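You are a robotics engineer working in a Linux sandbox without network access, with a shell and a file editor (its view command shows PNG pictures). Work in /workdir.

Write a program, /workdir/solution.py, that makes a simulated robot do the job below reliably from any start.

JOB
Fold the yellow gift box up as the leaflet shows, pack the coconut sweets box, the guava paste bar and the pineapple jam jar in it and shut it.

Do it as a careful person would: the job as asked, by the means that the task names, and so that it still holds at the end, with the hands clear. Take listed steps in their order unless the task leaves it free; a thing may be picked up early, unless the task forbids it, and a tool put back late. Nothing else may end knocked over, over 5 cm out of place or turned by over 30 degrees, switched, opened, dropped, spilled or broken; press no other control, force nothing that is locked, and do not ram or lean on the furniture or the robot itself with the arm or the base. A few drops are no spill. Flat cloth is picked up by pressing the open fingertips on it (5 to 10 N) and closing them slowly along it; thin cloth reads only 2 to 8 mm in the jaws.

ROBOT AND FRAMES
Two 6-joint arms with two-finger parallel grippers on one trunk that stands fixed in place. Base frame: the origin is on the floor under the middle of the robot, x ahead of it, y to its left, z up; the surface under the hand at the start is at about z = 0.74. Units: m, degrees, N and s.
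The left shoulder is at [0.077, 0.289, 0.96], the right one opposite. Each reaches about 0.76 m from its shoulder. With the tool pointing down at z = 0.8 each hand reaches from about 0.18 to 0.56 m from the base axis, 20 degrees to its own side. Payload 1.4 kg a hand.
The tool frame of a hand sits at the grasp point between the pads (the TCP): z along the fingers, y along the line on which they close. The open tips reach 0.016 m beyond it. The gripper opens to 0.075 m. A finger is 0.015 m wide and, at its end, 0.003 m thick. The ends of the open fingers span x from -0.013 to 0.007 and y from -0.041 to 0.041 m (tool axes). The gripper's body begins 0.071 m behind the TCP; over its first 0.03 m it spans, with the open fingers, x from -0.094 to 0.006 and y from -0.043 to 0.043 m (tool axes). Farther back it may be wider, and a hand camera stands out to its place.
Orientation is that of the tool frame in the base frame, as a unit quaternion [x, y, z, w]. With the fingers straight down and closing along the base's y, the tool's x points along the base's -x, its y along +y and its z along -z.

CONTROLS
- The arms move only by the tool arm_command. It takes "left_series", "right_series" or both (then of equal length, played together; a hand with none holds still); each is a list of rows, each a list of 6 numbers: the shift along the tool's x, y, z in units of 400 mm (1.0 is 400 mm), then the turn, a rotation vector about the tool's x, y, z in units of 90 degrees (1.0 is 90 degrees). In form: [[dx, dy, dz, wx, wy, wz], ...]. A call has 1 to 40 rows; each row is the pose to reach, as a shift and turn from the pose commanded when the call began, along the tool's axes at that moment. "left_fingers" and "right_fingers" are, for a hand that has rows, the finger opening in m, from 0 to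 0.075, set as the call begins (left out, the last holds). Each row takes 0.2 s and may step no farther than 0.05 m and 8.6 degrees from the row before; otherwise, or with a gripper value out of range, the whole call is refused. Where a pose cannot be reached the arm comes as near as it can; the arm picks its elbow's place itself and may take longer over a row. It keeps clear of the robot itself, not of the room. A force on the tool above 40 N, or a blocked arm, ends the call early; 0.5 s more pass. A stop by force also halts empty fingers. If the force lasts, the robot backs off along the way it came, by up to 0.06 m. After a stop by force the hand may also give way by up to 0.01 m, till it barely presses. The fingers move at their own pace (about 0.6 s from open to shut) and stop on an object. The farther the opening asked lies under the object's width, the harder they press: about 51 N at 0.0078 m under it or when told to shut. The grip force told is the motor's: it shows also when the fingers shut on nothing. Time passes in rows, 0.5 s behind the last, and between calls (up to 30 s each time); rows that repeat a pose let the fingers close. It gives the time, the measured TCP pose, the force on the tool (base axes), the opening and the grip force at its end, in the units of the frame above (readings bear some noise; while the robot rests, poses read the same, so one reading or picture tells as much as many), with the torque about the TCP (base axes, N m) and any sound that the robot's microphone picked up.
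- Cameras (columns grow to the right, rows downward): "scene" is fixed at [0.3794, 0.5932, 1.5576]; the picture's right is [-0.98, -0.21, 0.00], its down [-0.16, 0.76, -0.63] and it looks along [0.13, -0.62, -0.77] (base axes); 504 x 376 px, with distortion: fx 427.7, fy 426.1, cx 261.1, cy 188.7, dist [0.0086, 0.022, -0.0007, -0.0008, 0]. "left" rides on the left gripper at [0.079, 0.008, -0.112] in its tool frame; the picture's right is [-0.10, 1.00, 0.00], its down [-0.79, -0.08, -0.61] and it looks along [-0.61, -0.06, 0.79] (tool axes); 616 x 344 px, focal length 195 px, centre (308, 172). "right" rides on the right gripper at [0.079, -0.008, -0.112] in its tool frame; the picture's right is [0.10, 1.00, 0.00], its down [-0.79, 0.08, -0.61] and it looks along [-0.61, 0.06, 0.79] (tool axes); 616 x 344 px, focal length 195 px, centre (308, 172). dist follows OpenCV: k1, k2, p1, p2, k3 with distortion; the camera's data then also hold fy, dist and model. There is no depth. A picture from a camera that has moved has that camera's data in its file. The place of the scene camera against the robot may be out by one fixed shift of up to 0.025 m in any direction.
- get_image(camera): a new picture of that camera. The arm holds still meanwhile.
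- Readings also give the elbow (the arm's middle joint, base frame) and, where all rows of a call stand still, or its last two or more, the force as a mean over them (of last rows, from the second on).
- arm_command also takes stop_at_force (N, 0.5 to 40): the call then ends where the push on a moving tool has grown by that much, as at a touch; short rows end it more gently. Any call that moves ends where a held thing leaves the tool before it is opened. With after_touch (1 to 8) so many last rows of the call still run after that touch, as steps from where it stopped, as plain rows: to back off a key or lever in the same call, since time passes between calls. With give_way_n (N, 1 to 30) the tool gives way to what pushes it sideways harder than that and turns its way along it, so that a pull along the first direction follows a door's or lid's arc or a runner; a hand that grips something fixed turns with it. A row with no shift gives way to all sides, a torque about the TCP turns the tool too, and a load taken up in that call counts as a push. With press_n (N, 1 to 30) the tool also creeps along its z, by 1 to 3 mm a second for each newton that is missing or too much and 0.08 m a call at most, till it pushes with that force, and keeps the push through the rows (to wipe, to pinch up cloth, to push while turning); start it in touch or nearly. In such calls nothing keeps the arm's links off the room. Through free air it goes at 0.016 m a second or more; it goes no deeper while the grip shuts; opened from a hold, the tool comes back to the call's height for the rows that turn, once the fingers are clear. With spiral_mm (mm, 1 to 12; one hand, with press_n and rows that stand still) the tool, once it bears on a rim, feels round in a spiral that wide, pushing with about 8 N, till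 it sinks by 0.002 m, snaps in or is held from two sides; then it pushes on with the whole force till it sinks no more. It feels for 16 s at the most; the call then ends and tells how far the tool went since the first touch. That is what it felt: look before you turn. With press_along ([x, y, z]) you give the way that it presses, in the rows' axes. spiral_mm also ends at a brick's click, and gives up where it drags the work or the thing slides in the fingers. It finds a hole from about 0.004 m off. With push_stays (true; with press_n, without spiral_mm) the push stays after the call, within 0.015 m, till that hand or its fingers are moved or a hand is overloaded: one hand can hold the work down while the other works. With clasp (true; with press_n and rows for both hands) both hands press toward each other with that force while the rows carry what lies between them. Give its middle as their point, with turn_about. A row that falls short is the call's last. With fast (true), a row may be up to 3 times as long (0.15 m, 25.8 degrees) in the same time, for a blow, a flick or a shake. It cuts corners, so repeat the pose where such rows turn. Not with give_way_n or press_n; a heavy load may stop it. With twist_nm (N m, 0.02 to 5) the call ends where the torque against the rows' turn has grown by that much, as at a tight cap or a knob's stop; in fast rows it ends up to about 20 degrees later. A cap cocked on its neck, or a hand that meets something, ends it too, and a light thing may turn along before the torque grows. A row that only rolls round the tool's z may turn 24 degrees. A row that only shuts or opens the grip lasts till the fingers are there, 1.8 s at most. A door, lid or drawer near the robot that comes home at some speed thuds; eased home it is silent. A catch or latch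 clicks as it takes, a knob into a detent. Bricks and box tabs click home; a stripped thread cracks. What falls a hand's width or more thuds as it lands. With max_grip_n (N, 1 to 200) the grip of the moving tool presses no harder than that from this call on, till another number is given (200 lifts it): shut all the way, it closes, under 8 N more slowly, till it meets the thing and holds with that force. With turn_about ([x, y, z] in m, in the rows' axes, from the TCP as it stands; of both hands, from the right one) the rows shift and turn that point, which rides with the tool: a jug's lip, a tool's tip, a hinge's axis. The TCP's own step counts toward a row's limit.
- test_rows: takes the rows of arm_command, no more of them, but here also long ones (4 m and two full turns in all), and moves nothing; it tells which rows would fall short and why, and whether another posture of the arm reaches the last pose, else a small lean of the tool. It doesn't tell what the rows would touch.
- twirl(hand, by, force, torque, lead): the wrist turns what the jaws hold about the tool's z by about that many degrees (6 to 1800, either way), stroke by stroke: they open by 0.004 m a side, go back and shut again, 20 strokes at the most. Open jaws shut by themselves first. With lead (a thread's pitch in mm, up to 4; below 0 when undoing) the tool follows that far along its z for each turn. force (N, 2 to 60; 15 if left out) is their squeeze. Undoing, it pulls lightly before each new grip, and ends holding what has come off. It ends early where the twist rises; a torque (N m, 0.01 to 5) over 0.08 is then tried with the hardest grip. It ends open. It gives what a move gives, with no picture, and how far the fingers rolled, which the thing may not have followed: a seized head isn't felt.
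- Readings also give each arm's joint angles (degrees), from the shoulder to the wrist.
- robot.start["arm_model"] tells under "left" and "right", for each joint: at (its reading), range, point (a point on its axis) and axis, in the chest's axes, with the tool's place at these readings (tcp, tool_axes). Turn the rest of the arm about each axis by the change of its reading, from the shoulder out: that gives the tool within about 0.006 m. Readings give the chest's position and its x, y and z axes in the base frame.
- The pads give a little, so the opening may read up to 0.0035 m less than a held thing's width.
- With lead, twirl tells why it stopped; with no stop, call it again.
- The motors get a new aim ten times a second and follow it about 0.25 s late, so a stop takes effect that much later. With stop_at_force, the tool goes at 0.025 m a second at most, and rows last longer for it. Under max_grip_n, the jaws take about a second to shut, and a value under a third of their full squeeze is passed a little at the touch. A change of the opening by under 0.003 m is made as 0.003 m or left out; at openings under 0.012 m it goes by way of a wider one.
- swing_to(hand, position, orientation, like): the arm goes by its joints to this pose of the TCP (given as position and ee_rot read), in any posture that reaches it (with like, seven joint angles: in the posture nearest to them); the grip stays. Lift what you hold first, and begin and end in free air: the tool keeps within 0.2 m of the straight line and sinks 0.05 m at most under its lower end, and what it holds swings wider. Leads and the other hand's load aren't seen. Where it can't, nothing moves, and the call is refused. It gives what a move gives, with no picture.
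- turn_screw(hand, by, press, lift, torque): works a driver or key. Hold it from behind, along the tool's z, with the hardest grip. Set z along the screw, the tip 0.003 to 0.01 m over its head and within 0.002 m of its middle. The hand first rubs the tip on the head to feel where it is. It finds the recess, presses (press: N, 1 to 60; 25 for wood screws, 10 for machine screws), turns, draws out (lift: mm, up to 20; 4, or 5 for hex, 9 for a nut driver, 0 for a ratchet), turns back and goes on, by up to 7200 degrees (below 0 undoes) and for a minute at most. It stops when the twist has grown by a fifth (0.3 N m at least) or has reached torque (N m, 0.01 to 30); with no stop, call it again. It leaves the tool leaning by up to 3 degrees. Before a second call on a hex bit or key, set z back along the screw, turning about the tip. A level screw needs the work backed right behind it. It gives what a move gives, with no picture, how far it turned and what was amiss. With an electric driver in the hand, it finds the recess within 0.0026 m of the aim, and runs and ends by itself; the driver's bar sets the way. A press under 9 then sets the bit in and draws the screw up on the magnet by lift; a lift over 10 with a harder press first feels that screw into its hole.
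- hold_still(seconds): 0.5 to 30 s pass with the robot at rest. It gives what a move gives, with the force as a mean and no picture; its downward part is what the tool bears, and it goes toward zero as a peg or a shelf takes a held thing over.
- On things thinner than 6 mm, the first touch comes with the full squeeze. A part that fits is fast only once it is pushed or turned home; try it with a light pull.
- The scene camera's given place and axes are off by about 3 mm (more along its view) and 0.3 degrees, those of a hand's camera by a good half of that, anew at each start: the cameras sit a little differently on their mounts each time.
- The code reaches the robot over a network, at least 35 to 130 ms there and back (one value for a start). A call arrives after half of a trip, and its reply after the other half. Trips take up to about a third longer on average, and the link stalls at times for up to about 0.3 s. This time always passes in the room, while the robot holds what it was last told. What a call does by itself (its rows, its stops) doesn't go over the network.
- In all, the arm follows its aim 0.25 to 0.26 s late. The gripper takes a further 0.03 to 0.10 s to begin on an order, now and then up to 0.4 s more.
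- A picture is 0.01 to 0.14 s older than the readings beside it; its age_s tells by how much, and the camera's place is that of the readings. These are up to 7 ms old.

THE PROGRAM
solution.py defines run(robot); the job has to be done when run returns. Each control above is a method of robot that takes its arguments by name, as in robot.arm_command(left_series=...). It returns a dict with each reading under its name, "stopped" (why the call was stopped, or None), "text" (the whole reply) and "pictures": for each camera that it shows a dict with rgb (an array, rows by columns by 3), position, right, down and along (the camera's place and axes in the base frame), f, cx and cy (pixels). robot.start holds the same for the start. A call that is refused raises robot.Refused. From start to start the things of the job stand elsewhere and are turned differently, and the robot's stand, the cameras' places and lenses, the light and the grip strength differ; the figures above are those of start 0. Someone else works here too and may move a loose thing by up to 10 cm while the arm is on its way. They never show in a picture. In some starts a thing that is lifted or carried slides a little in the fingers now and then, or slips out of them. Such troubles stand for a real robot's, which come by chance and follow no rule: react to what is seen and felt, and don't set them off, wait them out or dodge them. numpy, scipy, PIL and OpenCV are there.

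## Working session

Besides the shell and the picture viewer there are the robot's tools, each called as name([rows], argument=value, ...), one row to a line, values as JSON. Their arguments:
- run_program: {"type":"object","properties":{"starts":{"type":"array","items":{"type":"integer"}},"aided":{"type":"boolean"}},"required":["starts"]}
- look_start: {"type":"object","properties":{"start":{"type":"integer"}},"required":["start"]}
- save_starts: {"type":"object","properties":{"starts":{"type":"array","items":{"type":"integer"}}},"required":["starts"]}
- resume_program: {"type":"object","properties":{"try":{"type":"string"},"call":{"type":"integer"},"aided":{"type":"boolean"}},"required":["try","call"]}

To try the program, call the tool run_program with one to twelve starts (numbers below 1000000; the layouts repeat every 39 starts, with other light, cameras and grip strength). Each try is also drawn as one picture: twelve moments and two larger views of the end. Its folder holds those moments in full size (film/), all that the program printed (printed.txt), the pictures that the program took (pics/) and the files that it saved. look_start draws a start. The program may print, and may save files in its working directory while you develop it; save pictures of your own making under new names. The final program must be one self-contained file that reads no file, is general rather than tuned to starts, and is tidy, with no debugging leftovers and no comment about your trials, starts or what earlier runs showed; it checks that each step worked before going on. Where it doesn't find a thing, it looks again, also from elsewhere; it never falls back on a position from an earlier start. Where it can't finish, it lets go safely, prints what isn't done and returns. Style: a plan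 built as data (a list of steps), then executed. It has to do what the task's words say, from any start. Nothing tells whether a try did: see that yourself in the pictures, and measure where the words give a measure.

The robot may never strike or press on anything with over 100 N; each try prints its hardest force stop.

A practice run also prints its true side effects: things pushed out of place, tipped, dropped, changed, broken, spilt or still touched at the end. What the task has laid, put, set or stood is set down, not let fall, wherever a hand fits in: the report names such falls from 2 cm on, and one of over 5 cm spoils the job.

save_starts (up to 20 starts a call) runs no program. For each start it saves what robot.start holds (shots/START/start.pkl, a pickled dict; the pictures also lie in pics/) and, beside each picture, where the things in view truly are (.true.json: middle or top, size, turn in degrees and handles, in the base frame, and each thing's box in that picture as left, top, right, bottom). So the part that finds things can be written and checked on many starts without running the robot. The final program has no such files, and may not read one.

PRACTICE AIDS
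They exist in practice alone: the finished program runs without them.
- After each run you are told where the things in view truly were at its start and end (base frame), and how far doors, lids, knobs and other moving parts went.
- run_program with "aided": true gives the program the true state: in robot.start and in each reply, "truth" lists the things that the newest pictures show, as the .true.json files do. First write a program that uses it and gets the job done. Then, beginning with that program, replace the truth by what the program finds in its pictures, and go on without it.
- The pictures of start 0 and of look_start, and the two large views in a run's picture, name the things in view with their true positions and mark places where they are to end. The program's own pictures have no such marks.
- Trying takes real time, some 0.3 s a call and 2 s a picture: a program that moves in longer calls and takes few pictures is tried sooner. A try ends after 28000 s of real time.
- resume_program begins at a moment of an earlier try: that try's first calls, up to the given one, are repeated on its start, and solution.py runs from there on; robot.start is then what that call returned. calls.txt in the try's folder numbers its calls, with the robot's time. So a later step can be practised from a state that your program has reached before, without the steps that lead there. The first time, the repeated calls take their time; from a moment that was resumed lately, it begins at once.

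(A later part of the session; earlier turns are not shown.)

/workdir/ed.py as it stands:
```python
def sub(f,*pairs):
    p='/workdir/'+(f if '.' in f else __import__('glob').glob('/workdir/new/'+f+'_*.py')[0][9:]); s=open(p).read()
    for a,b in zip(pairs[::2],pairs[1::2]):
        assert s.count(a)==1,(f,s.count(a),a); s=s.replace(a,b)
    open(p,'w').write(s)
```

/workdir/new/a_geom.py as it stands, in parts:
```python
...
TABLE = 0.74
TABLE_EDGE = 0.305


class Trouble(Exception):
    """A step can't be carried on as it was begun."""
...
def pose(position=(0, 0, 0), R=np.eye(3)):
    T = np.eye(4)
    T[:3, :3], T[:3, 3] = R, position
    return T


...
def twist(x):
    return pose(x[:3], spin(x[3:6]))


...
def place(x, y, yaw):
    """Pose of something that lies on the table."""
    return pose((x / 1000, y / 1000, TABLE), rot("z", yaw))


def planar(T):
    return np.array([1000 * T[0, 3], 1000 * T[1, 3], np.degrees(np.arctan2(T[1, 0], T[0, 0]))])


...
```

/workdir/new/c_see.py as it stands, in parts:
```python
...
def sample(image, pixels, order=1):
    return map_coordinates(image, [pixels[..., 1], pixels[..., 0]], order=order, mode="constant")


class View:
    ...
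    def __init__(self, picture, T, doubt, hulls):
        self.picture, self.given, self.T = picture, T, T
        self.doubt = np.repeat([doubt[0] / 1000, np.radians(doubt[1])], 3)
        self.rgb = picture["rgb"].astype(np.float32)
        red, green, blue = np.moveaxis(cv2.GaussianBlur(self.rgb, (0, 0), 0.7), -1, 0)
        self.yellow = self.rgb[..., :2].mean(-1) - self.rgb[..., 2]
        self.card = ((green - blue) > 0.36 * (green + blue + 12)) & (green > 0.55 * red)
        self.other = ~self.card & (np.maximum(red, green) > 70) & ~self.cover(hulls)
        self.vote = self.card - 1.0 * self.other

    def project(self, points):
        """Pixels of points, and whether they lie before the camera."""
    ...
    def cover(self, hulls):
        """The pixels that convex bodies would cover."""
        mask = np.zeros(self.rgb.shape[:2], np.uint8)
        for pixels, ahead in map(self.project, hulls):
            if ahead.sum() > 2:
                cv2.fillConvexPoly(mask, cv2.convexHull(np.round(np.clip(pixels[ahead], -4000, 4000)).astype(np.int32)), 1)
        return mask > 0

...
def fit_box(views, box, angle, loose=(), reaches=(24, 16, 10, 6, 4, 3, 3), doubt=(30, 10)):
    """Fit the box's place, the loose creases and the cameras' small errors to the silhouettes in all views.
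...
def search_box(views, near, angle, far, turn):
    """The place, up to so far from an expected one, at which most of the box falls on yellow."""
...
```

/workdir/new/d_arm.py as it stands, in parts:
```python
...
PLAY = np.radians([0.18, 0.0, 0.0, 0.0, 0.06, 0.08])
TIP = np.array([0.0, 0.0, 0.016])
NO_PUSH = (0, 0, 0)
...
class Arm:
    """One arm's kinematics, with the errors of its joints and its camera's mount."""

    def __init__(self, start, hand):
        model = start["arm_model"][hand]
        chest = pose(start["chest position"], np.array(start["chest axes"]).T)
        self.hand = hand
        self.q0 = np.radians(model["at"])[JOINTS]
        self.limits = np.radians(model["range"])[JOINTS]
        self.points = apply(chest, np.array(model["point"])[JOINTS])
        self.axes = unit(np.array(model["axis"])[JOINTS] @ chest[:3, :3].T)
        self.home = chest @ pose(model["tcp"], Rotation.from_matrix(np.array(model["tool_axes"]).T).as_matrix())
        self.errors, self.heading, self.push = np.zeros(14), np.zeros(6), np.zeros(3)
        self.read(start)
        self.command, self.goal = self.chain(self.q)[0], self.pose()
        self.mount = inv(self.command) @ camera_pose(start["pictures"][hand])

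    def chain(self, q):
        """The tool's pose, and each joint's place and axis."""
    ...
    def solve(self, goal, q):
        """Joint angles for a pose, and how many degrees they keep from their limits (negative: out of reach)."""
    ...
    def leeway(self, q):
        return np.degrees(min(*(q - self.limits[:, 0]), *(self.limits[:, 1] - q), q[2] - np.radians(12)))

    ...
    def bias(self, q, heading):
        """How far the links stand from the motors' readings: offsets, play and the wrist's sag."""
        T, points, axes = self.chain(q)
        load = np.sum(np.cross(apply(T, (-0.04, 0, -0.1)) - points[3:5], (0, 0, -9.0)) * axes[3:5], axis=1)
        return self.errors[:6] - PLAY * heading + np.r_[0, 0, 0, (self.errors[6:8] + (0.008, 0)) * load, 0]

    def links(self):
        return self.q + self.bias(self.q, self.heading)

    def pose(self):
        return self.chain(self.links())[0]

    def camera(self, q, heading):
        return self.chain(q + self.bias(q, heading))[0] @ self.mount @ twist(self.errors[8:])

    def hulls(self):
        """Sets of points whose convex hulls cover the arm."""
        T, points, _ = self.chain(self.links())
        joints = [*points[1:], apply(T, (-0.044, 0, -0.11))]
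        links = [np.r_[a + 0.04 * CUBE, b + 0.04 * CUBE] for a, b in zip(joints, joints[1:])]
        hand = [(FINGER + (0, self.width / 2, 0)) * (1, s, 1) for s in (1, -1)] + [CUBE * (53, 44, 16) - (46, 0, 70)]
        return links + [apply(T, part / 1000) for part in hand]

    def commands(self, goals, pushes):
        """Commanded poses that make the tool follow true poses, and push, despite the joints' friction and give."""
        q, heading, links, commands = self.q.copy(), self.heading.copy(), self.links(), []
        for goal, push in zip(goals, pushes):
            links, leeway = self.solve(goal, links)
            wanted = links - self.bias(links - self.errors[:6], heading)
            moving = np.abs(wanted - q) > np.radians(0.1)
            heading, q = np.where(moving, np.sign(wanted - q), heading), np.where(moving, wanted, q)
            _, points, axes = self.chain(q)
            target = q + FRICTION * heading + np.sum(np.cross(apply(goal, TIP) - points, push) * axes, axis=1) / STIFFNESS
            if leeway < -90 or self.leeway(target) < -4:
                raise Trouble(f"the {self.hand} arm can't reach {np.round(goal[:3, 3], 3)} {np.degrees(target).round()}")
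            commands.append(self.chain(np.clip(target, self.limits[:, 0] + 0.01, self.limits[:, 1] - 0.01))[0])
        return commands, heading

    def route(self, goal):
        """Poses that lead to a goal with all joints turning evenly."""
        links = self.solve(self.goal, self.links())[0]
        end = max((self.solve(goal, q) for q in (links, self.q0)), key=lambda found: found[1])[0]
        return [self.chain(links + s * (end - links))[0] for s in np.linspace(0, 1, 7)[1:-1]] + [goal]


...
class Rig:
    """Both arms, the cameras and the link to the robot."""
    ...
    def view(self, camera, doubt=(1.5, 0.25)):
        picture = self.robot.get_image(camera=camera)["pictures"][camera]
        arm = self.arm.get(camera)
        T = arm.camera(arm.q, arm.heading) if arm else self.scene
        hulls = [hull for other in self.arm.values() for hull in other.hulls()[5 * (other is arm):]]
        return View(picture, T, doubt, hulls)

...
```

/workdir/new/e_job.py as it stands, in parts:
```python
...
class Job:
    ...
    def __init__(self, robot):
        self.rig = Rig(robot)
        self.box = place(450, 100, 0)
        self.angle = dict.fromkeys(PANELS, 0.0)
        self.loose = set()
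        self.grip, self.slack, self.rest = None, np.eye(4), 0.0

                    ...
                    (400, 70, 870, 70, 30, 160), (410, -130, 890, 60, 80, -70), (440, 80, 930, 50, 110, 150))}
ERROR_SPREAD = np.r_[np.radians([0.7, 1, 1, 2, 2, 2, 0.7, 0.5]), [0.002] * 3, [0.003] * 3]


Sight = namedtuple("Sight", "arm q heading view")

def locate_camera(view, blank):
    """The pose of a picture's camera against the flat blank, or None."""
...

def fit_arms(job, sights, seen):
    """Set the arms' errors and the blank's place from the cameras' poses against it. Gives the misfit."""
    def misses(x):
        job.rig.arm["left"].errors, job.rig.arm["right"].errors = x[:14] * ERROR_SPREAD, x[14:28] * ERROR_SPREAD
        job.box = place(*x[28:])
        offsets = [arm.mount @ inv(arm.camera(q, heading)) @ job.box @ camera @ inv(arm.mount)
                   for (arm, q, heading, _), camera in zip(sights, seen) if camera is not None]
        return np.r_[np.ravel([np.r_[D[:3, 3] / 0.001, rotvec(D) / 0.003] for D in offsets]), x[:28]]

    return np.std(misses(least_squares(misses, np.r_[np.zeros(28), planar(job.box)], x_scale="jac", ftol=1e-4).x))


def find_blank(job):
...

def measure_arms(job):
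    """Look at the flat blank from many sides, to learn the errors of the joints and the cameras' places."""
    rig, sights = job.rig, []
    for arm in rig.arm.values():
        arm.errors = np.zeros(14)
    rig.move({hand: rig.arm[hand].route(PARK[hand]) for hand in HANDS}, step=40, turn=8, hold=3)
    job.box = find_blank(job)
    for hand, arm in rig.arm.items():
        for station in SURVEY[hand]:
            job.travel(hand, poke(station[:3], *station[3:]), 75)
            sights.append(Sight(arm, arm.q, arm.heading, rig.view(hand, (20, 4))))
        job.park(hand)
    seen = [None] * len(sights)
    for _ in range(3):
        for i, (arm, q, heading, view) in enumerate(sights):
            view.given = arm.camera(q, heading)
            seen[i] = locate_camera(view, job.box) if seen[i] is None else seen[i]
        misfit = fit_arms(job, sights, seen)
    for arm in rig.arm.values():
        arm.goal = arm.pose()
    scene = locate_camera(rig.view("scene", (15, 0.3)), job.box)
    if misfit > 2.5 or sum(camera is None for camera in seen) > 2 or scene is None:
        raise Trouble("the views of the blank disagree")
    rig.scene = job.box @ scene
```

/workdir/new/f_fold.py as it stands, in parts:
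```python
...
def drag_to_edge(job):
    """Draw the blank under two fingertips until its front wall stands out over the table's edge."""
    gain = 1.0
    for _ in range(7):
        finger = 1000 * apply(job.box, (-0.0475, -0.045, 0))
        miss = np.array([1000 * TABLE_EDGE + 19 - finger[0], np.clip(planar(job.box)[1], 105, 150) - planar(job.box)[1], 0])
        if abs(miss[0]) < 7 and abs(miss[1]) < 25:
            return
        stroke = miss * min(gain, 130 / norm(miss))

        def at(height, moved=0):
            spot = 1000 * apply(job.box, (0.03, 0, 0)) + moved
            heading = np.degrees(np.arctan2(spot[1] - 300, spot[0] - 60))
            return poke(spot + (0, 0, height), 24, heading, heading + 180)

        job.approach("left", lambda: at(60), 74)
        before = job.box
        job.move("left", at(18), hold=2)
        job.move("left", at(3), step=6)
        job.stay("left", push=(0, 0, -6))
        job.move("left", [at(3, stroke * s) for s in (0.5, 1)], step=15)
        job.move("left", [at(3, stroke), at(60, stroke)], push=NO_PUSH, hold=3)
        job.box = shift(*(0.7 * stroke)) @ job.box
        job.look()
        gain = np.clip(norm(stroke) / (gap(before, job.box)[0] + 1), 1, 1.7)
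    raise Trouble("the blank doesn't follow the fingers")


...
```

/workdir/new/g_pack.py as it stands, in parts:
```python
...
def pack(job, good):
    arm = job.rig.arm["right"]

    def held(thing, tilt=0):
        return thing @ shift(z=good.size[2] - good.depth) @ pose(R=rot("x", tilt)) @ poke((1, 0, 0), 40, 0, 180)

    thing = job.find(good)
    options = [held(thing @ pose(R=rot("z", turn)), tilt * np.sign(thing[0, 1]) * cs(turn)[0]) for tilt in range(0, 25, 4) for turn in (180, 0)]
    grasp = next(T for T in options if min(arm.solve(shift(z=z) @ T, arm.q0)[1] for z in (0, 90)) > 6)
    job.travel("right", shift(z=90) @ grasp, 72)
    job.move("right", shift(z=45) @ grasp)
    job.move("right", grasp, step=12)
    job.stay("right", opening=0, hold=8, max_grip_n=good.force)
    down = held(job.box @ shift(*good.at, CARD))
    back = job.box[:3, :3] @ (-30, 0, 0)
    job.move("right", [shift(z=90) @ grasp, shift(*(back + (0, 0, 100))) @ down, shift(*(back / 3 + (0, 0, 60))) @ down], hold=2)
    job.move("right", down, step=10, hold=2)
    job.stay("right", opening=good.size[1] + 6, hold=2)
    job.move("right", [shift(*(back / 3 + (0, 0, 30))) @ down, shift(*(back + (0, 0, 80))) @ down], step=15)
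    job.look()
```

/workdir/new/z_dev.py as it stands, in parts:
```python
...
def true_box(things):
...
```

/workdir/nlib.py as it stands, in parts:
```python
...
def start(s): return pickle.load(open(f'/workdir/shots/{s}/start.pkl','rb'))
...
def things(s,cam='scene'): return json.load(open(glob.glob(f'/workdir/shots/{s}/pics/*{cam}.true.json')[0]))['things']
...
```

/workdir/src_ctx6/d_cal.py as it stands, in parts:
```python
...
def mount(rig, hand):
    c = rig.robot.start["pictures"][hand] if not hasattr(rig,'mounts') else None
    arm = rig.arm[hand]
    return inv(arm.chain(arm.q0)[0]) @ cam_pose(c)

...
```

```bash
cd /workdir && cat new/i_plan.py new/z_dev.py nmk tr.py nlib.py ndry.py ed.py
```

```text
# ------------------------------------------------------------------ the plan

ATTEMPTS = 3

# A step's action runs with the box at a place; grip brings it there and, if held is set, holds it meanwhile.
# The step is done once its creases stand at least at the given angles.
Step = namedtuple("Step", "text action arguments grip place held creases", defaults=((), None, None, True, {}))
HELD_LEFT = dict(grip=FRONT["left"], place=place(435, 212, 5))
HELD_RIGHT = dict(grip=FRONT["right"], place=place(450, 155, 5))
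PACKING = dict(place=place(420, 45, 22), held=False)

PLAN = [
    Step("measure the arms", measure_arms),
    Step("raise the front wall", raise_front, creases={"front": 40}),
    Step("raise the back wall", raise_back, (), TURNING, place(378, 255, -90), creases={"back": 65}),
    Step("turn the box toward the robot", Job.release, (), TURNING, place(445, 195, -5)),
    *[Step(f"fold the {ear} in", fold_flap, (ear,), **hold, creases={ear: 70})
      for side, hold in (("right", HELD_LEFT), ("left", HELD_RIGHT)) for ear in (side + " back ear", side + " front ear")],
    Step("raise the left wall", raise_side, ("left",), **HELD_RIGHT, creases={"left outer": 25}),
    Step("lock the left wall", roll_side, ("left",), **HELD_RIGHT),
    Step("raise the right wall", raise_side, ("right",), **HELD_LEFT, creases={"right outer": 25}),
    Step("lock the right wall", roll_side, ("right",), **HELD_LEFT),
    Step("pack the coconut sweets box", pack, (COCONUT,), FRONT["left"], **PACKING),
    Step("pack the guava paste bar", pack, (GUAVA,), SIDE, **PACKING),
    Step("pack the pineapple jam jar", pack, (JAR,), SIDE, **PACKING),
    Step("fold the right wing in", fold_flap, ("right wing",), LID["left"], place(400, 30, 0), creases={"right wing": 65}),
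    Step("fold the left wing in", fold_flap, ("left wing",), LID["right"], place(400, 30, 0), creases={"left wing": 65}),
    Step("fold the tuck flap", fold_tuck, (), SIDE, place(430, 120, -10), creases={"tuck": 38}),
    Step("shut the lid", shut_lid, (), SIDE, place(415, 125, 45), False, {"lid": 84}),
]


def prepare(job, step):
    if step.grip and (step.held or np.any(np.greater(gap(job.box, step.place), (25, 8)))):
        job.hold(step.grip, step.place)
    if not step.held:
        job.clear()


def attempt(job, step):
    """Try a step once, and tell whether it is done."""
    try:
        prepare(job, step)
        step.action(job, *step.arguments)
        for name, least in step.creases.items():
            if job.angle[name] < least:
                raise Trouble(f"the {name} crease stands at only {job.angle[name]:.0f} degrees")
    except Trouble as trouble:
        print(f"{step.text}: {trouble}")
        job.withdraw()
        return False
    return True


def run(robot):
    job = Job(robot)
    for k, step in enumerate(PLAN):
        if not any(attempt(job, step) for _ in range(ATTEMPTS)):
            print("Not done:", "; ".join(step.text for step in PLAN[k:]))
            return
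    job.withdraw()
    print("The box is folded, packed and shut.")
# ---- development aids
import pickle, time
NAMES={'front':'front wall','back':'back wall','lid':'lid','tuck':'tuck flap'}
for _w in HANDS: NAMES.update({_w+' front ear':_w+' front ear',_w+' back ear':_w+' back ear',_w+' outer':_w+' outer wall',_w+' top':_w+' wall top',_w+' inner':_w+' inner wall',_w+' wing':_w+' lid wing'})
def short(k): return k if ' ' not in k else k[0].upper()+''.join(w[0] for w in k.split()[1:])
def true_angles(things):
    T={t['name']:t for t in things or []}; return {k:T['yellow gift box '+v]['now'] for k,v in NAMES.items() if 'yellow gift box '+v in T}
def true_box(things):
    T={t['name']:t for t in things or []}; P=[];Q=[]
    known={'front wall':(-56.5,0),'back wall':(56.5,0),'left outer wall':(0,98.2),'right outer wall':(0,-98.2)}
    for n,p in known.items():
        if 'yellow gift box '+n in T: P.append(p); Q.append(T['yellow gift box '+n]['pivot'][:2])
    if 'yellow gift box' in T: P.append((0,0)); Q.append(T['yellow gift box']['centre'][:2])
    if len(P)<2: return None
    P=np.array(P)@[1,1j];Q=np.array(Q)@[1,1j]*1000
    a=np.angle(np.sum((Q-Q.mean())*np.conj(P-P.mean()))); t=Q.mean()-P.mean()*np.exp(1j*a)
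    return place(t.real,t.imag,np.degrees(a))
import sys
np.set_printoptions(precision=2, suppress=True, linewidth=200)
class Spy:
    def __init__(s,robot): s.robot=robot; s.start=robot.start; s.Refused=robot.Refused; s.log=[]; s.n=0; s.truth=robot.start.get('truth'); s.job=None; s.marks={}; s.step=''; s.t=0
    def __getattr__(s,name):
        def call(**kw):
            r=getattr(s.robot,name)(**kw); s.n+=1; s.truth=r.get('truth',s.truth); s.t=r.get('t',s.t)
            f=sys._getframe(1); where=[]
            while f: where+=[(f.f_code.co_name,f.f_lineno)]; f=f.f_back
            where=[w for w in where if w[0] not in('call','follow','move','stay','<listcomp>','<genexpr>','view','wait')]; where=where[:[w[0] for w in where].index('attempt')] if 'attempt' in [w[0] for w in where] else where[:1]
            J=s.job; e=dict(n=s.n,name=name,step=s.step,where=where,r=dict(r),kw={k:v for k,v in kw.items() if not k.endswith('series')})
            if 'pictures' in r: e['r']['pictures']={c:dict(p,rgb=cv2.imencode('.png',p['rgb'])[1]) for c,p in r['pictures'].items()}
            if J: e.update(box=J.box,angle=dict(J.angle),loose=set(J.loose),grip=J.grip and tuple(J.grip),scene=J.rig.scene,arm={h:dict(goal=a.goal,errors=a.errors.copy(),heading=a.heading,q=a.q,push=a.push,width=a.width,mount=a.mount) for h,a in J.rig.arm.items()})
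            s.log.append(e)
            if r.get('stopped') or 'out of reach' in r['text']: print('  !',s.n,(r['stopped'] or 'reach')[:50],where[-1:])
            return r
        return call
    def save(s): pickle.dump(s.log,open('log.pkl','wb')); pickle.dump(s.marks,open('marks.pkl','wb'))
def angles_text(A,names=None): return ' '.join('%s%.0f'%(short(k),v) for k,v in A.items() if (abs(v)>1.5 if names is None else k in names))
GRIPS=lambda: [*FRONT.values(),TURNING,SIDE,*LID.values()]
class Dev(Job):
    def look(s,*changed):
        spy=s.rig.robot
        if type(spy.robot).__name__=='Mock': s.loose.update(changed); return
        Job.look(s,*changed); B=true_box(spy.truth); A=true_angles(spy.truth)
        if B is not None:
            d=planar(s.box)-planar(B); bad={k:s.angle[k]-v for k,v in A.items() if abs(s.angle[k]-v)>(5 if k in('front','back','lid','tuck') else 12)}
            if norm(d[:2])>4.5 or abs(d[2])>2 or bad: print('  look',spy.n,d.round(),angles_text(bad))
    def find(s,good):
        spy=s.rig.robot
        if type(spy.robot).__name__=='Mock': return spy.robot.good(good.name)
        for c in ('scene','right'):
            if not any(t['name']==good.name for t in spy.truth): s.rig.view(c)
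        t=[t for t in spy.truth if t['name']==good.name][0]
        return pose((*t['centre'][:2],.75),rot('z',t['yaw']))
def freeze(J): return pickle.dumps(dict(job={k:(tuple(v) if k=='grip' and v else v) for k,v in J.__dict__.items() if k!='rig'},rig={k:v for k,v in J.rig.__dict__.items() if k not in('robot','reply','arm')},arm={h:dict(a.__dict__) for h,a in J.rig.arm.items()}))
def thaw(spy,blob):
    S=pickle.loads(blob); J=Dev.__new__(Dev); J.__dict__.update(S['job']); J.rig=rig=Rig.__new__(Rig); rig.__dict__.update(S['rig'],robot=spy,reply=spy.start,arm={})
    if J.grip: J.grip=next((g for g in GRIPS() if tuple(g)[:2]+tuple(g)[3:6]==J.grip[:2]+J.grip[3:6]),None) or Grip(*J.grip)
    for h,d in S['arm'].items(): rig.arm[h]=Arm.__new__(Arm); rig.arm[h].__dict__.update(d)
    return J
def dev_run(robot,last=99,run=None,first=0,attempts=ATTEMPTS):
    spy=Spy(robot)
    if run: spy.n,blob=pickle.load(open(f'/workdir/runs/{run}/marks.pkl','rb'))[first]; J=thaw(spy,blob)
    else: J=Dev(spy)
    spy.job=J
    try:
        for k,step in list(enumerate(PLAN))[first:last+1]:
            spy.step=k; spy.marks[k]=(spy.n,freeze(J)); before=true_angles(spy.truth)
            for _ in range(attempts):
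                ok=attempt(J,step); B=true_box(spy.truth); A=true_angles(spy.truth)
                print(k,'ok' if ok else 'FAIL','n%d t%d'%(spy.n,spy.t),'' if B is None else '(%d,%d,%d)'%tuple(planar(B)),angles_text(A,[n for n in A if abs(A[n]-before.get(n,A[n]))>2 or n in step.creases]))
                if ok: break
            else: return
            spy.marks[k+1]=(spy.n,freeze(J))
        if last==99: J.withdraw()
    finally: spy.save()
#!/bin/bash
# ./nmk "last=3,run='070_start1',first=2" : dev build;  ./nmk final : tidy build
cd /workdir
if [ "$1" = final ]; then cat new/[a-y]_*.py > solution.py; else (cat new/*.py; echo "def run(robot): dev_run(robot,$1)") > solution.py; fi
python3 -m py_compile solution.py; date
python3 - "$1" <<'P'
import sys,re,pickle
m=re.search(r"run='(\w+)',first=(\d+)",sys.argv[1])
if m: print('resume',m[1],pickle.load(open(f'/workdir/runs/{m[1]}/marks.pkl','rb'))[int(m[2])][0])
P
"""trace: python3 tr.py RUN lo hi [angle names]"""
from nlib import *
L=log(sys.argv[1]); lo,hi=map(int,sys.argv[2:4]); names=sys.argv[4].split(',') if len(sys.argv)>4 else None; last={}; B=None
for e in L:
    if not lo<=e['n']<=hi or e['name']=='get_image': continue
    Bt,A=truth_of(e); B=B if Bt is None else Bt; rig=rig_of(e); s='%d %s:%d'%(e['n'],*e['where'][-1]) if e['where'] else str(e['n'])
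    for h,a in rig.arm.items():
        q0=a.q; a.read(e['r'])
        if np.abs(a.q-q0).max()>.01 or h+'_fingers' in e['kw']:
            p=apply(inv(e['box'])@a.pose(),TIP)*1000; d=p-apply(inv(e['box'])@a.goal,TIP)*1000; s+=' %s(%d,%d,%d)e(%d,%d,%d)a%.0f w%.0f'%(h[0],*p.round(),*d.round(),gap(a.pose(),a.goal)[1],a.width)
    if B is not None: s+=' box%+d,%+d,%+d'%tuple((planar(inv(e['box'])@B)).round())
    b=[t for t in e['r']['truth'] if t['name']=='yellow gift box']
    if b and (b[0].get('tilt') or b[0]['centre'][2]>.742): s+=' z%d t%d'%(b[0]['centre'][2]*1000-741,b[0].get('tilt',0))
    ch=[k for k in A if (short(k) in names if names else abs(A[k]-last.get(k,0))>1.5)]; last.update({k:A[k] for k in ch})
    print(s,angles_text(A,ch),'click' if 'click' in e['r']['text'] else '',(e['r']['stopped'] or '')[:30])
"""offline helpers for the new sources"""
import glob,sys,os,json,pickle,time
for _f in sorted(glob.glob('/workdir/new/*.py')): exec(compile(open(_f).read(),_f,'exec'))
np.set_printoptions(precision=2, suppress=True, linewidth=200)
def start(s): return pickle.load(open(f'/workdir/shots/{s}/start.pkl','rb'))
def log(run): return pickle.load(open(glob.glob(f'/workdir/runs/{run}*/log.pkl')[0],'rb'))
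def things(s,cam='scene'): return json.load(open(glob.glob(f'/workdir/shots/{s}/pics/*{cam}.true.json')[0]))['things']
def sheet(ims,name='v/a.png',n=3):
    H=max(i.shape[0] for i in ims); W=max(i.shape[1] for i in ims); ims=[np.pad(i,((0,H-i.shape[0]),(0,W-i.shape[1]),(0,0))) for i in ims]
    ims=ims+[ims[0]*0]*(-len(ims)%n); cv2.imwrite(name,np.vstack([np.hstack(ims[i:i+n]) for i in range(0,len(ims),n)])[...,::-1])
def overlay(view,box,angle,k=1,text=''):
    im=cv2.resize(view.picture['rgb'],None,fx=k,fy=k,interpolation=cv2.INTER_AREA if k<1 else cv2.INTER_CUBIC)
    px,ah=view.project(rims(box,angle)[1])
    for p in (px[ah]+.5)*k-.5:
        if 0<=p[0]<im.shape[1]-1 and 0<=p[1]<im.shape[0]-1: im[int(p[1]+.5),int(p[0]+.5)]=(0,0,255)
    cv2.putText(im,text,(4,14),0,.45,(255,0,255),1); return im
_S7=start(7)
def rig_of(e):
    rig=Rig.__new__(Rig); rig.arm={h:Arm(_S7,h) for h in HANDS}; rig.scene=e['scene']
    for h,d in e['arm'].items(): rig.arm[h].__dict__.update(d)
    return rig
def view_of(e,*a):
    rig=rig_of(e); c=e['kw']['camera']; P={k:dict(p,rgb=cv2.imdecode(p['rgb'],1)) for k,p in e['r']['pictures'].items()}
    rig.robot=type('R',(),{'get_image':staticmethod(lambda camera:{'pictures':P})}); return rig.view(c,*a)
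def truth_of(e): return true_box(e['r']['truth']),true_angles(e['r']['truth'])
"""dry run of the plan against a kinematic mock: python3 ndry.py [yaw] [first] [last]"""
from ngeo import *
if not os.environ.get('P'): STIFFNESS*=1e6; FRICTION*=0
class Mock:
    class Refused(Exception): pass
    def __init__(s,k=7):
        s.k=k; s.start=st=start(k); s.arm={h:Arm(st,h) for h in HANDS}; s.r={k:v for k,v in st.items() if k!='pictures'}; s.cmd={h:a.chain(a.q)[0] for h,a in s.arm.items()}; s.bad={}; s.states=[]; s.rows=0
    def good(s,name):
        t=[t for t in things(s.k)+things(s.k,'right') if t['name']==name][0]; return pose((*t['centre'][:2],.75),rot('z',t['yaw']))
    def flag(s,what,v,extra=''):
        f=sys._getframe(2); w=[]
        while f.f_code.co_name not in('attempt','<module>'): w.append('%s:%d'%(f.f_code.co_name,f.f_lineno)); f=f.f_back
        w=[x for x in w if x.split(':')[0] not in('call','follow','move','stay','prepare')]
        if v<s.bad.get(what,(1e9,))[0]: s.bad[what]=(round(v),extra,'<'.join(w[-3:]),len(s.states))
    def arm_command(s,**kw):
        hs=[h for h in HANDS if h+'_series' in kw]; n=len(kw[hs[0]+'_series']); s.rows+=n; J=s.job
        for h in hs:
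            if h+'_fingers' in kw: s.r[h+'_gripper_width']=kw[h+'_fingers'] or (.055 if kw.get('max_grip_n')==8 else .0025 if 'max_grip_n' in kw else 0)
        for i in range(n):
            for h in hs:
                a=s.arm[h]; row=np.array(kw[h+'_series'][i]); T=s.cmd[h]@pose(row[:3]*.4,spin(row[3:]*np.pi/2)); a.q,m=a.solve(T,a.q)
                if m<4: s.flag('reach '+h,m,np.degrees(a.q).round())
            if i==n-1 or i%3==2:
                P={h:arm_parts(h,a.q,s.r[h+'_gripper_width']) for h,a in s.arm.items()}; s.states.append((P,J.box,dict(J.angle)))
                d=dist(P['left'],P['right'],far=.02)
                if d[1]: s.flag('arms',d[0]*1000,d[1:])
                for h in hs:
                    V=verts(P[h])
                    if V[:,1].min()<-.46: s.flag('wall',V[:,1].min()*1000)
                    if bodyx(P[h])<.175: s.flag('trunk '+h,bodyx(P[h])*1000)
                    if lowest(P[h])<.755: s.flag('table '+h,lowest(P[h])*1000-740)
                    d=dist(P[h],GOODP,far=.01)
                    if d[1] and s.spy.step<12: s.flag('goods '+h,d[0]*1000,d[1:])
                    names=[f.f_code.co_name for f,_ in __import__('traceback').walk_stack(None)]
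                    d=dist([p for p in P[h] if 'travel' in names or p[0].name!='finger'],box_parts(J.box,J.angle),far=.012)
                    if d[1] and 'carry' not in names: s.flag(('travel ' if 'travel' in names else 'box ')+h,d[0]*1000,d[1:])
        for h in hs:
            a=s.arm[h]; s.cmd[h]=T=a.chain(a.q)[0]
            s.r[h+'_position']=T[:3,3].tolist(); s.r[h+'_ee_rot']=Rotation.from_matrix(T[:3,:3]).as_quat().tolist(); s.r[h+'_joint angles']=np.degrees(np.insert(a.q,2,0)).tolist()
        return dict(s.r,stopped=None,text='click' if kw.get('max_grip_n')==40 else '')
    def hold_still(s,seconds): return dict(s.r,stopped=None,text='')
def dry(first=1,last=99,box=(450,105,15),k=7,quiet=False):
    M=Mock(k); spy=M.spy=Spy(M); J=M.job=Dev(spy); J.box=place(*box)
    J.rig.move({h:J.rig.arm[h].route(PARK[h]) for h in HANDS})
    for i,step in list(enumerate(PLAN))[1:last+1]:
        spy.step=i; M.bad={}; M.rows=0; n=len(M.states); ok=attempt(J,step)
        if i==1: J.angle['front']=52
        if i==2: J.angle['lid']=6
        if i>=first:
            print(i,step.text,'' if ok else 'FAIL','rows',M.rows,'states',n)
            for w,v in M.bad.items(): print('     ',w,*v)
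        if not ok: break
    return M
if __name__=='__main__':
    M=dry(*eval(sys.argv[1]) if len(sys.argv)>1 else ())
    if len(sys.argv)>2: sheet([draw(*M.states[i],eye=eval(sys.argv[3]) if len(sys.argv)>3 else (-.1,-.5,.45),f=700,size=(420,320)) for i in eval(sys.argv[2])])
def sub(f,*pairs):
    p='/workdir/'+(f if '.' in f else __import__('glob').glob('/workdir/new/'+f+'_*.py')[0][9:]); s=open(p).read()
    for a,b in zip(pairs[::2],pairs[1::2]):
        assert s.count(a)==1,(f,s.count(a),a); s=s.replace(a,b)
    open(p,'w').write(s)
```

```bash
cd /workdir && cat v6.py v7.py v1.py; ls runs | tail -8; cat ngeo.py
```

```text
from nlib import *
for run in sys.argv[1:]:
    t0=time.time(); L=[e for e in log(run) if e['name']=='get_image' and e['n']<33]
    J=Dev.__new__(Dev); J.rig=rig_of(L[0]); J.box=place(450,100,0); v=view_of(L[2],(10,2)); J.box=fit_box([v],search_box([v],J.box,{},180,60),{})[0]
    print(run,planar(J.box),planar(truth_of(L[2])[0]))
    sights=[Sight(J.rig.arm[h],e['arm'][h]['q'],e['arm'][h]['heading'],view_of(e,(20,4))) for e in L[3:15] for h in [e['kw']['camera']]]; seen=[None]*12
    for _ in range(3):
        for i,(arm,q,heading,view) in enumerate(sights):
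            view.given=arm.camera(q,heading); seen[i]=locate_camera(view,J.box) if seen[i] is None else seen[i]
        print('  ',[int(c is not None) for c in seen],'%.2f'%fit_arms(J,sights,seen),planar(J.box))
    for a in J.rig.arm.values(): print('  ',(a.errors/ERROR_SPREAD).round(1))
    print(time.time()-t0)
from nlib import *
def gather(run):
    L=[e for e in log(run) if e['name']=='get_image' and e['n']<33]; B=truth_of(L[2])[0]; rig=rig_of(L[0]); v=view_of(L[2],(10,2)); S=fit_box([v],search_box([v],B,{},30,5),{})[0]; out=[]
    for e in L[3:15]:
        h=e['kw']['camera']; c=locate_camera(view_of(e,(20,4)),B)
        if c is not None: out.append((h,e['arm'][h]['q'],e['arm'][h]['heading'],c))
    return B,S,out,{h:a.mount for h,a in rig.arm.items()}
try: D=pickle.load(open('cal7.pkl','rb'))
except: D={}
for r in sys.argv[1:]:
    if r not in D: D[r]=gather(r)
pickle.dump(D,open('cal7.pkl','wb')); ARM={h:Arm(_S7,h) for h in HANDS} if 0 else {h:Arm(start(7),h) for h in HANDS}
def grav(a,q):
    T,p,ax=a.chain(q); F=[(apply(T,(-.04,0,-.1)),9.),(p[3],8.),((p[2]+p[3])/2,8.),(p[2],6.)]
    return np.array([sum(np.cross(c-p[j],(0,0,-w))@ax[j] for c,w in F[:4 if j==1 else 3]) if j in(1,2) else 0 for j in range(6)])
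EXTRA={'none':0,'J1':1,'base':3,'tilt':2,'gain':6,'sag23':2,'play':6,'tcp':3,'len':2,'cyc':12}
def cam(a,q,hd,e,kind,x):
    a.errors=e*ERROR_SPREAD; b=a.bias(q,hd); G=np.eye(4)
    if kind=='J1': b[0]+=x[0]*.03
    if kind=='gain': b+=x*.01*(q-a.q0)
    if kind=='cyc': b+=.005*(x[:6]*np.sin(q)+x[6:]*np.cos(q))
    if kind=='sag23': b+=np.r_[0,x,0,0,0]*.003*grav(a,q)
    if kind=='play': b+=x*.003*hd
    if kind=='base': G=shift(*(x*4))
    if kind=='tilt': G=pose(a.points[0])@twist(np.r_[0,0,0,x*.01,0])@pose(-a.points[0])
    T,p,_=a.chain(q+b)
    if kind=='len': G=pose((p[2]-p[1])*x[0]*.01+(p[3]-p[2])*x[1]*.01)
    return G@T@a.mount@twist(a.errors[8:]+(np.r_[0,0,0,x*.01] if kind=='tcp' else 0))
def fit(run,kind,mode):
    B,S,out,M=D[run]; n=EXTRA[kind]
    for h in HANDS: ARM[h].mount=M[h]
    def f(x):
        X=place(*x[-3:]); r=[]
        for h,q,hd,c in out:
            a=ARM[h]; o=(14+n)*(h=='right'); E=a.mount@inv(cam(a,q,hd,x[o:o+14],kind,x[o+14:o+14+n]))@X@c@inv(a.mount); r.append(np.r_[E[:3,3]/.001,rotvec(E)/.003])
        return np.r_[np.ravel(r),x[:-3],(x[-3:]-planar(B))/.1 if mode=='true' else (x[-3:]-planar(S))/(12,12,.3) if mode=='scene' else np.zeros(3)]
    r=least_squares(f,np.r_[np.zeros(28+2*n),planar(B)],x_scale='jac',ftol=1e-4); return r,n
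for kind in EXTRA:
    print(kind,[round(2*fit(run,kind,'true')[0].cost) for run in D],[(fit(run,kind,'scene')[0].x[-3:]-planar(D[run][0])).round(1).tolist() for run in D])
for run in D: r,n=fit(run,'none','true'); print(r.fun[:6*len(D[run][2])].reshape(-1,6).std(0),r.x[:28].round(1))
from nlib import *
class R:
    def __init__(s,S): s.start=S
    def get_image(s,camera): return s.start
t0=time.time(); E=[]; ims=[]
for s in range(39):
    S=start(s); B=true_box(things(s)); rig=Rig(R(S)); v=rig.view('scene',(2,.2))
    A={n:0 for n in PANELS}; X=search_box([v],place(450,105,0),A); X,_,ok,n=fit_box([v],X,A)
    v.T=B@inv(X)@v.T; v.doubt[:3]=.02; fit_box([v],B,A,doubt=(.01,.01))
    xs=np.arange(.25,.37,.001); ys=np.arange(-.4,.5,.004); P=np.stack(np.meshgrid(xs,ys,[.74]),-1)[:,:,0]; px=v.project(P)[0]
    g=sample(v.rgb.mean(-1),px); m=(sample(v.cover([h for a in rig.arm.values() for h in a.hulls()])|v.card,px,0)==0).all(1)&(g>0).all(1)
    g=np.abs(g[:,3:]-g[:,:-3]); e=[]
    for mm in (m&(ys<0),m&(ys>0)): e.append('%.0f'%(xs[np.median(g[mm],0).argmax()]*1000+1.5) if mm.sum()>8 else '-')
    print(s,(planar(X)-planar(B)).round(0),ok,n,*e,end=' | ' if s%3<2 else '\n')
    if s in (17,29):
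        for c in ('scene','left'):
            v=rig.view(c); im=v.picture['rgb'].copy(); k=~v.other&~v.card; im[k]=im[k]//2+(0,0,120); ims.append(im)
sheet(ims,n=2)
print(time.time()-t0)
063_start7
064_start7
065_start7
066_start7
067_start7
068_start10
068_start2
068_start32
"""offline collision model for the new sources"""
from nlib import *
src=open('/workdir/geo.py').read()
src=src[src.index('from scipy.spatial import'):src.index('def q_of')].replace("(*p,z) for p in P for z in (0,CARD)]),.003) for n,P in POLY.items()","(*p,z) for p in P.outline for z in (0,CARD)])/1000,.003) for n,P in PANELS.items()")
src=src.replace('def cyl','def cyl').replace('HAND=','HANDP=').replace('HAND[h]','HANDP[h]')
exec(src)
_G=pickle.load(open('/workdir/goods.pkl','rb'))
GOODP=[(Part(n,np.concatenate([v for k,v in _G if (k=='sweets board')==(n=='board')]),.02),np.eye(4)) for n in ('board','goods')]
def verts(P): return np.concatenate([apply(U,p.V) for p,U in P])
def bodyx(P):
    V=np.concatenate([apply(U,p.P) for p,U in P]); return V[V[:,2]<.88,0].min(initial=1)
def lowest(parts): return min(apply(U,p.V)[:,2].min() if p.name!='finger' else 9 for p,U in parts)
def ik(h,T):
    a=ARM[h]; r=a.solve(T,a.q0)
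    return r if r[1]>0 else max(r,a.solve(T,np.radians([30*SIGN[h],50,60,40,90,0])),key=lambda x:x[1])
def draw(P,B,ang,eye=(-.1,-.5,.45),f=800,size=(500,380)):
    at=B[:3,3]+[0,0,.07]
    return render([(TAB,(200,200,200)),(box_parts(B,ang),(240,190,40))]+[(P[h],(110,110,150) if h=='left' else (110,150,110)) for h in P],at+B[:3,:3]@eye,at,f=f,size=size)
```

```bash
cd /workdir && cat > p.py <<'E'
from ed import sub
sub('d','''    """One arm's kinematics, with the errors of its joints and its camera's mount."""''','''    """One arm's kinematics, with the errors of its joints, its camera's mount and its shoulder's place."""''',
'np.zeros(14), np.zeros(6), np.zeros(3)','np.zeros(len(ERROR_SPREAD)), np.zeros(6), np.zeros(3)',
'TIP = np.array','''ERROR_SPREAD = np.r_[np.radians([0.7, 1, 1, 2, 2, 2, 0.7, 0.5]), [0.002] * 3, [0.003] * 3, [0.004] * 3]
TIP = np.array''',
'''    def pose(self):
        return self.chain(self.links())[0]

    def camera(self, q, heading):
        return self.chain(q + self.bias(q, heading))[0] @ self.mount @ twist(self.errors[8:])
''','''    def pose(self, links=None):
        """The tool's true pose."""
        return pose(self.errors[14:]) @ self.chain(self.links() if links is None else links)[0]

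    def reach(self, goal, links):
        """The links' angles for a true pose, and their leeway."""
        return self.solve(pose(-self.errors[14:]) @ goal, links)

    def camera(self, q, heading):
        return self.pose(q + self.bias(q, heading)) @ self.mount @ twist(self.errors[8:14])
''',
"        T, points, _ = self.chain(self.links())\n        joints = [*points[1:], ","        T = self.pose()\n        joints = [*self.chain(self.links())[1][1:], ",
"links, leeway = self.solve(goal, links)","links, leeway = self.reach(goal, links)",
'''        links = self.solve(self.goal, self.links())[0]
        end = max((self.solve(goal, q) for q in (links, self.q0)), key=lambda found: found[1])[0]
        return [self.chain(links + s * (end - links))[0] for''','''        links = self.reach(self.goal, self.links())[0]
        end = max((self.reach(goal, q) for q in (links, self.q0)), key=lambda found: found[1])[0]
        return [self.pose(links + s * (end - links)) for''')
sub('e','''ERROR_SPREAD = np.r_[np.radians([0.7, 1, 1, 2, 2, 2, 0.7, 0.5]), [0.002] * 3, [0.003] * 3]


Sight''','Sight',
'''def fit_arms(job, sights, seen):''','''def fit_arms(job, sights, seen, blank):''',
'''        job.rig.arm["left"].errors, job.rig.arm["right"].errors = x[:14] * ERROR_SPREAD, x[14:28] * ERROR_SPREAD
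        job.box = place(*x[28:])
''','''        job.rig.arm["left"].errors, job.rig.arm["right"].errors = x[3:].reshape(2, -1) * ERROR_SPREAD
        job.box = place(*(planar(blank) + x[:3] * (12, 12, 0.5)))
''',
"for D in offsets]), x[:28]]","for D in offsets]), x]",
"least_squares(misses, np.r_[np.zeros(28), planar(job.box)], x_scale","least_squares(misses, np.zeros(3 + 2 * len(ERROR_SPREAD)), x_scale",
"        arm.errors = np.zeros(14)\n","        arm.errors = np.zeros(len(ERROR_SPREAD))\n",
"    job.box = find_blank(job)\n","    job.box = blank = find_blank(job)\n",
"fit_arms(job, sights, seen)\n","fit_arms(job, sights, seen, blank)\n",
'''    scene = locate_camera(rig.view("scene", (15, 0.3)), job.box)
''','''    view = rig.view("scene", (15, 0.3))
    scene = locate_camera(view, job.box)
''',
'''    rig.scene = job.box @ scene
''','''    rig.scene = job.box @ scene
    job.edge = find_table_edge(view)
''',
'''def measure_arms(job):''','''def find_table_edge(view):
    """How far ahead (mm) the table begins: the strongest straight step in colour before the robot."""
    xs = np.arange(260, 350)
    pixels = view.project(np.stack(np.meshgrid(xs / 1000, np.arange(-0.4, 0.5, 0.004), [TABLE]), -1)[:, :, 0])[0]
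    colours = np.stack([sample(view.rgb[..., k], pixels) for k in range(3)], -1)
    free = np.all(sample(view.bare, pixels, 0), 1)
    if free.sum() < 10:
        raise Trouble("the table's edge is hidden")
    return xs[np.argmax(norm(np.median(colours[free, 4:] - colours[free, :-4], 0), axis=1)) + 2]


def measure_arms(job):''',
"        self.box = place(450, 100, 0)\n","        self.box, self.edge = place(450, 100, 0), None\n")
sub('c','''        self.other = ~self.card & (np.maximum(red, green) > 70) & ~self.cover(hulls)
''','''        self.bare = ~self.card & ~self.cover(hulls)
        self.other = self.bare & (np.maximum(red, green) > 70)
''')
sub('a','TABLE_EDGE = 0.305\n','')
sub('f','1000 * TABLE_EDGE + 19','job.edge + 19')
sub('g','arm.solve(shift','arm.reach(shift')
sub('ndry.py','J.box=place(*box)','J.box=place(*box); J.edge=306')
E
python3 p.py; cat > v1.py <<'E'
from nlib import *
class R:
    def __init__(s,S): s.start=S
    def get_image(s,camera): return s.start
for s in range(39):
    S=start(s); B=true_box(things(s)); rig=Rig(R(S)); v=rig.view('scene',(10,2))
    X,_,ok,n=fit_box([v],search_box([v],place(450,100,0),{},180,60),{})
    v=rig.view('scene',(15,.3)); c=locate_camera(v,B)
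    print(s,(planar(X)-planar(B)).round(1),ok,n,c is not None and find_table_edge(v),end=' | ' if s%3<2 else '\n')
E
python3 v1.py; sed -i 's/fit_arms(J,sights,seen)/fit_arms(J,sights,seen,bl)/; s/print(run,planar/bl=J.box; print(run,planar/; s/J.rig=rig_of(L\[0\]);/[e["arm"][h].update(errors=np.zeros(17)) for e in L for h in HANDS]; J.rig=rig_of(L[0]);/' v6.py; python3 v6.py 068_start2 068_start32 068_start10
```

```text
0 [ -9.3 -17.8  -0.1] 247 246 306 | 1 [ 9.1  8.9 -0.4] 304 304 307 | 2 [-10.6 -13.   -0.1] 302 302 305
3 [-15.9  -5.1   0.4] 307 308 304 | 4 [-7.   3.2 -0. ] 306 307 306 | 5 [ -4.6 -16.2   0.6] 276 274 305
6 [-15.3   1.8   0.6] 270 269 305 | 7 [-1.7  6.1  0.2] 308 308 305 | 8 [16.  -6.5 -0.2] 303 304 305
9 [-19.  -21.2   0.1] 305 305 306 | 10 [ 17.1 -15.3   0.6] 294 293 306 | 11 [13.2 -6.1 -0.1] 310 310 307
12 [6.8 2.8 0.6] 308 309 306 | 13 [ 23.3 -17.5  -0.1] 259 259 306 | 14 [ 17.3 -12.8  -0.2] 309 309 307
15 [-15.6 -15.8   0. ] 185 186 302 | 16 [ -9.9 -19.9   0.5] 295 296 307 | 17 [-18.2  10.6  -0.7] 106 100 305
18 [15.2 -2.3  0.2] 311 311 304 | 19 [-16.7 -11.6   0.2] 298 288 304 | 20 [-17.7 -10.6   0.2] 303 303 306
21 [ 3.9  1.5 -0.1] 291 287 306 | 22 [12.5  3.3 -0.2] 311 312 304 | 23 [-4.5  7.1 -0. ] 281 275 302
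24 [ -3.5 -19.   -0.6] 306 306 307 | 25 [-10.3 -19.    0.7] 288 290 303 | 26 [ -8.5 -11.7  -0.1] 302 302 305
27 [ 7.  -0.9  0.5] 304 304 305 | 28 [  5.8 -21.5   0.1] 296 291 306 | 29 [ 0.5  2.1 -0. ] 201 201 303
30 [-12.3  -5.5   0.6] 305 302 305 | 31 [ 3.4 -3.   0.1] 291 286 305 | 32 [-15.1 -13.2   0.2] 302 302 306
33 [ -6.8 -20.    0.3] 303 304 306 | 34 [-7.8 -2.8  0.6] 249 258 305 | 35 [-11.9 -10.5   0.1] 299 293 305
36 [ -6.  -22.    0.2] 253 251 305 | 37 [-30.8 -13.5  -0.2] 259 255 306 | 38 [-4.8  5.2  0.5] 293 296 303
068_start2 [470.99 123.17  39.03] [481.03 135.99  39.25]
   [1, 1, 1, 1, 1, 1, 1, 1, 1, 1, 1, 1] 1.22 [487.22 131.11  38.57]
   [1, 1, 1, 1, 1, 1, 1, 1, 1, 1, 1, 1] 1.22 [487.22 131.11  38.57]
   [1, 1, 1, 1, 1, 1, 1, 1, 1, 1, 1, 1] 1.22 [487.22 131.11  38.57]
   [ 0.6  0.2  0.3 -2.1 -0.   0.8 -0.  -0.6 -0.6 -0.4 -0.2  0.6  1.4  1.1 -2.   0.6  0.7]
   [-1.4  1.8 -0.7  0.9  0.1  1.  -0.4 -1.4  1.   0.6 -1.3 -0.5  0.4  0.2  1.6 -0.8  1. ]
7.458409547805786
068_start32 [450.43 103.07 -37.4 ] [465.73 115.93 -37.33]
   [1, 1, 1, 1, 1, 1, 1, 1, 1, 1, 1, 1] 1.26 [463.57 115.34 -37.67]
   [1, 1, 1, 1, 1, 1, 1, 1, 1, 1, 1, 1] 1.26 [463.57 115.34 -37.67]
   [1, 1, 1, 1, 1, 1, 1, 1, 1, 1, 1, 1] 1.26 [463.57 115.34 -37.67]
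   [ 0.7  0.2  0.2 -0.4  0.8  0.6 -0.3 -1.2  0.   0.2 -2.4  0.3  0.5  0.3 -0.7  0.1  0.4]
   [ 0.2  0.2  0.7  0.   0.6  0.6  0.4  0.7  0.2 -0.5 -0.5  0.4  0.1  0.1  0.3 -0.4  0.7]
7.041765213012695
068_start10 [430.02  53.74   4.58] [411.    68.     4.09]
   [1, 1, 1, 1, 1, 1, 1, 1, 1, 1, 1, 1] 1.19 [423.33  66.57   3.83]
   [1, 1, 1, 1, 1, 1, 1, 1, 1, 1, 1, 1] 1.19 [423.33  66.57   3.83]
   [1, 1, 1, 1, 1, 1, 1, 1, 1, 1, 1, 1] 1.19 [423.33  66.57   3.83]
   [-0.4  0.9 -1.3 -1.6 -0.2 -0.7 -0.2 -1.3 -2.1  0.   0.2 -0.4  0.9  1.2 -1.2 -0.   0.1]
   [-1.2  0.3  0.5 -0.9 -0.1  2.6  0.1 -0.   0.1 -1.1 -1.2 -1.8  0.3  0.5  1.4 -0.3  1.1]
7.230344772338867
```

```bash
cd /workdir && cat > p.py <<'E'
from ed import sub
sub('nlib.py',"    for h,d in e['arm'].items(): rig.arm[h].__dict__.update(d)\n","    for h,d in e['arm'].items(): rig.arm[h].__dict__.update(d); rig.arm[h].errors=np.r_[d['errors'],0,0,0][:17]\n")
E
python3 p.py; python3 tr.py 068_start32 55 100 front | cut -c1-170; cat runs/068_start32/printed.txt | head -20
```

```text
58 raise_front:803 l(-227,115,196)e(0,-1,1)a0 w75 box-6,+3,+1 front0  
59 raise_front:804 r(-85,-47,48)e(-3,-2,1)a0 w72 box-6,+3,+1 front0  
63 raise_front:805 r(-85,-47,9)e(-2,-2,-2)a1 w72 box-4,+2,+2 front0  
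64 raise_front:806 r(-84,-45,0)e(-1,0,5)a0 w72 box-4,+2,+1 front0  
65 raise_front:807 r(-86,-47,-4)e(-3,-2,2)a1 w72 box-4,+2,+2 front0  
66 raise_front:808 r(-80,-47,-3)e(2,-2,2)a2 w59 box-4,+2,+2 front0  
67 raise_front:812 r(-79,-46,5)e(3,-1,1)a3 w59 box-4,+2,+2 front14  
68 raise_front:812 r(-74,-48,12)e(5,-3,-3)a1 w37 box-2,+1,+2 z1 t1 front9  
69 raise_front:812 r(-62,-47,5)e(4,-2,-12)a2 w0 box-7,+0,+1 z1 t1 front9  
70 raise_front:813 r(-79,-47,27)e(-13,-2,10)a4 w59 box-6,+0,+1 front9  
71 raise_front:814 r(-80,-45,30)e(-6,0,6)a2 w59 box-6,+1,+1 front9  
72 raise_front:817 r(-68,-45,18)e(-3,0,-1)a1 w60 box+7,+1,+2 front8  
73 raise_front:819 r(-67,-46,19)e(-2,-1,0)a0 w25 box+28,+3,+3 front9  
74 withdraw:699 r(175,-298,192)e(-2,1,2)a0 w0 box+47,+3,+7 front9  
75 raise_front:821 r(-82,-47,80)e(-1,-2,-2)a1 w40 box+47,+3,+7 front9  
79 withdraw:696 r(-83,-47,81)e(-2,-2,0)a0 w52 box+47,+3,+7 front9  
80 withdraw:697 r(-99,-65,149)e(0,0,-4)a0 w52 box+47,+3,+7 front9  
81 withdraw:699 r(173,-299,189)e(-3,0,-1)a0 w52 box+47,+3,+7 front9  
82 raise_front:821 r(-84,-47,80)e(-3,-2,-1)a0 w39 box+47,+3,+7 front9  
86 raise_front:821 r(-110,-42,57)e(-3,3,0)a8 w39 box+0,+0,+2 front9  
87 raise_front:821 box+0,+0,+2 front9  
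88 withdraw:696 r(-110,-41,59)e(-1,0,0)a0 w51 box+0,+0,+2 front9  
89 withdraw:697 r(-141,-62,113)e(1,-2,-5)a1 w51 box+0,+0,+2 front9  
90 withdraw:699 r(103,-310,192)e(1,1,2)a0 w51 box+0,+0,+2 front9  
0 ok n33 t71 (465,115,-37) 
  look 37 [ 3. -6. -1.] 
  look 45 [ 3. -6. -1.] 
  look 49 [ 3. -5. -1.] 
  look 57 [ 3. -6. -1.] 
raise the front wall: the right hand has no card between its fingers
1 FAIL n74 t127 (432,81,-34) front9
raise the front wall: the box can't be made out
1 FAIL n81 t139 (432,81,-34) front9
  look 85 [-0. -0. -2.] front6
  ! 86 reach [('raise_front', 821)]
raise the front wall: the move was stopped: out of reach
1 FAIL n90 t154 (432,81,-34) front9
```

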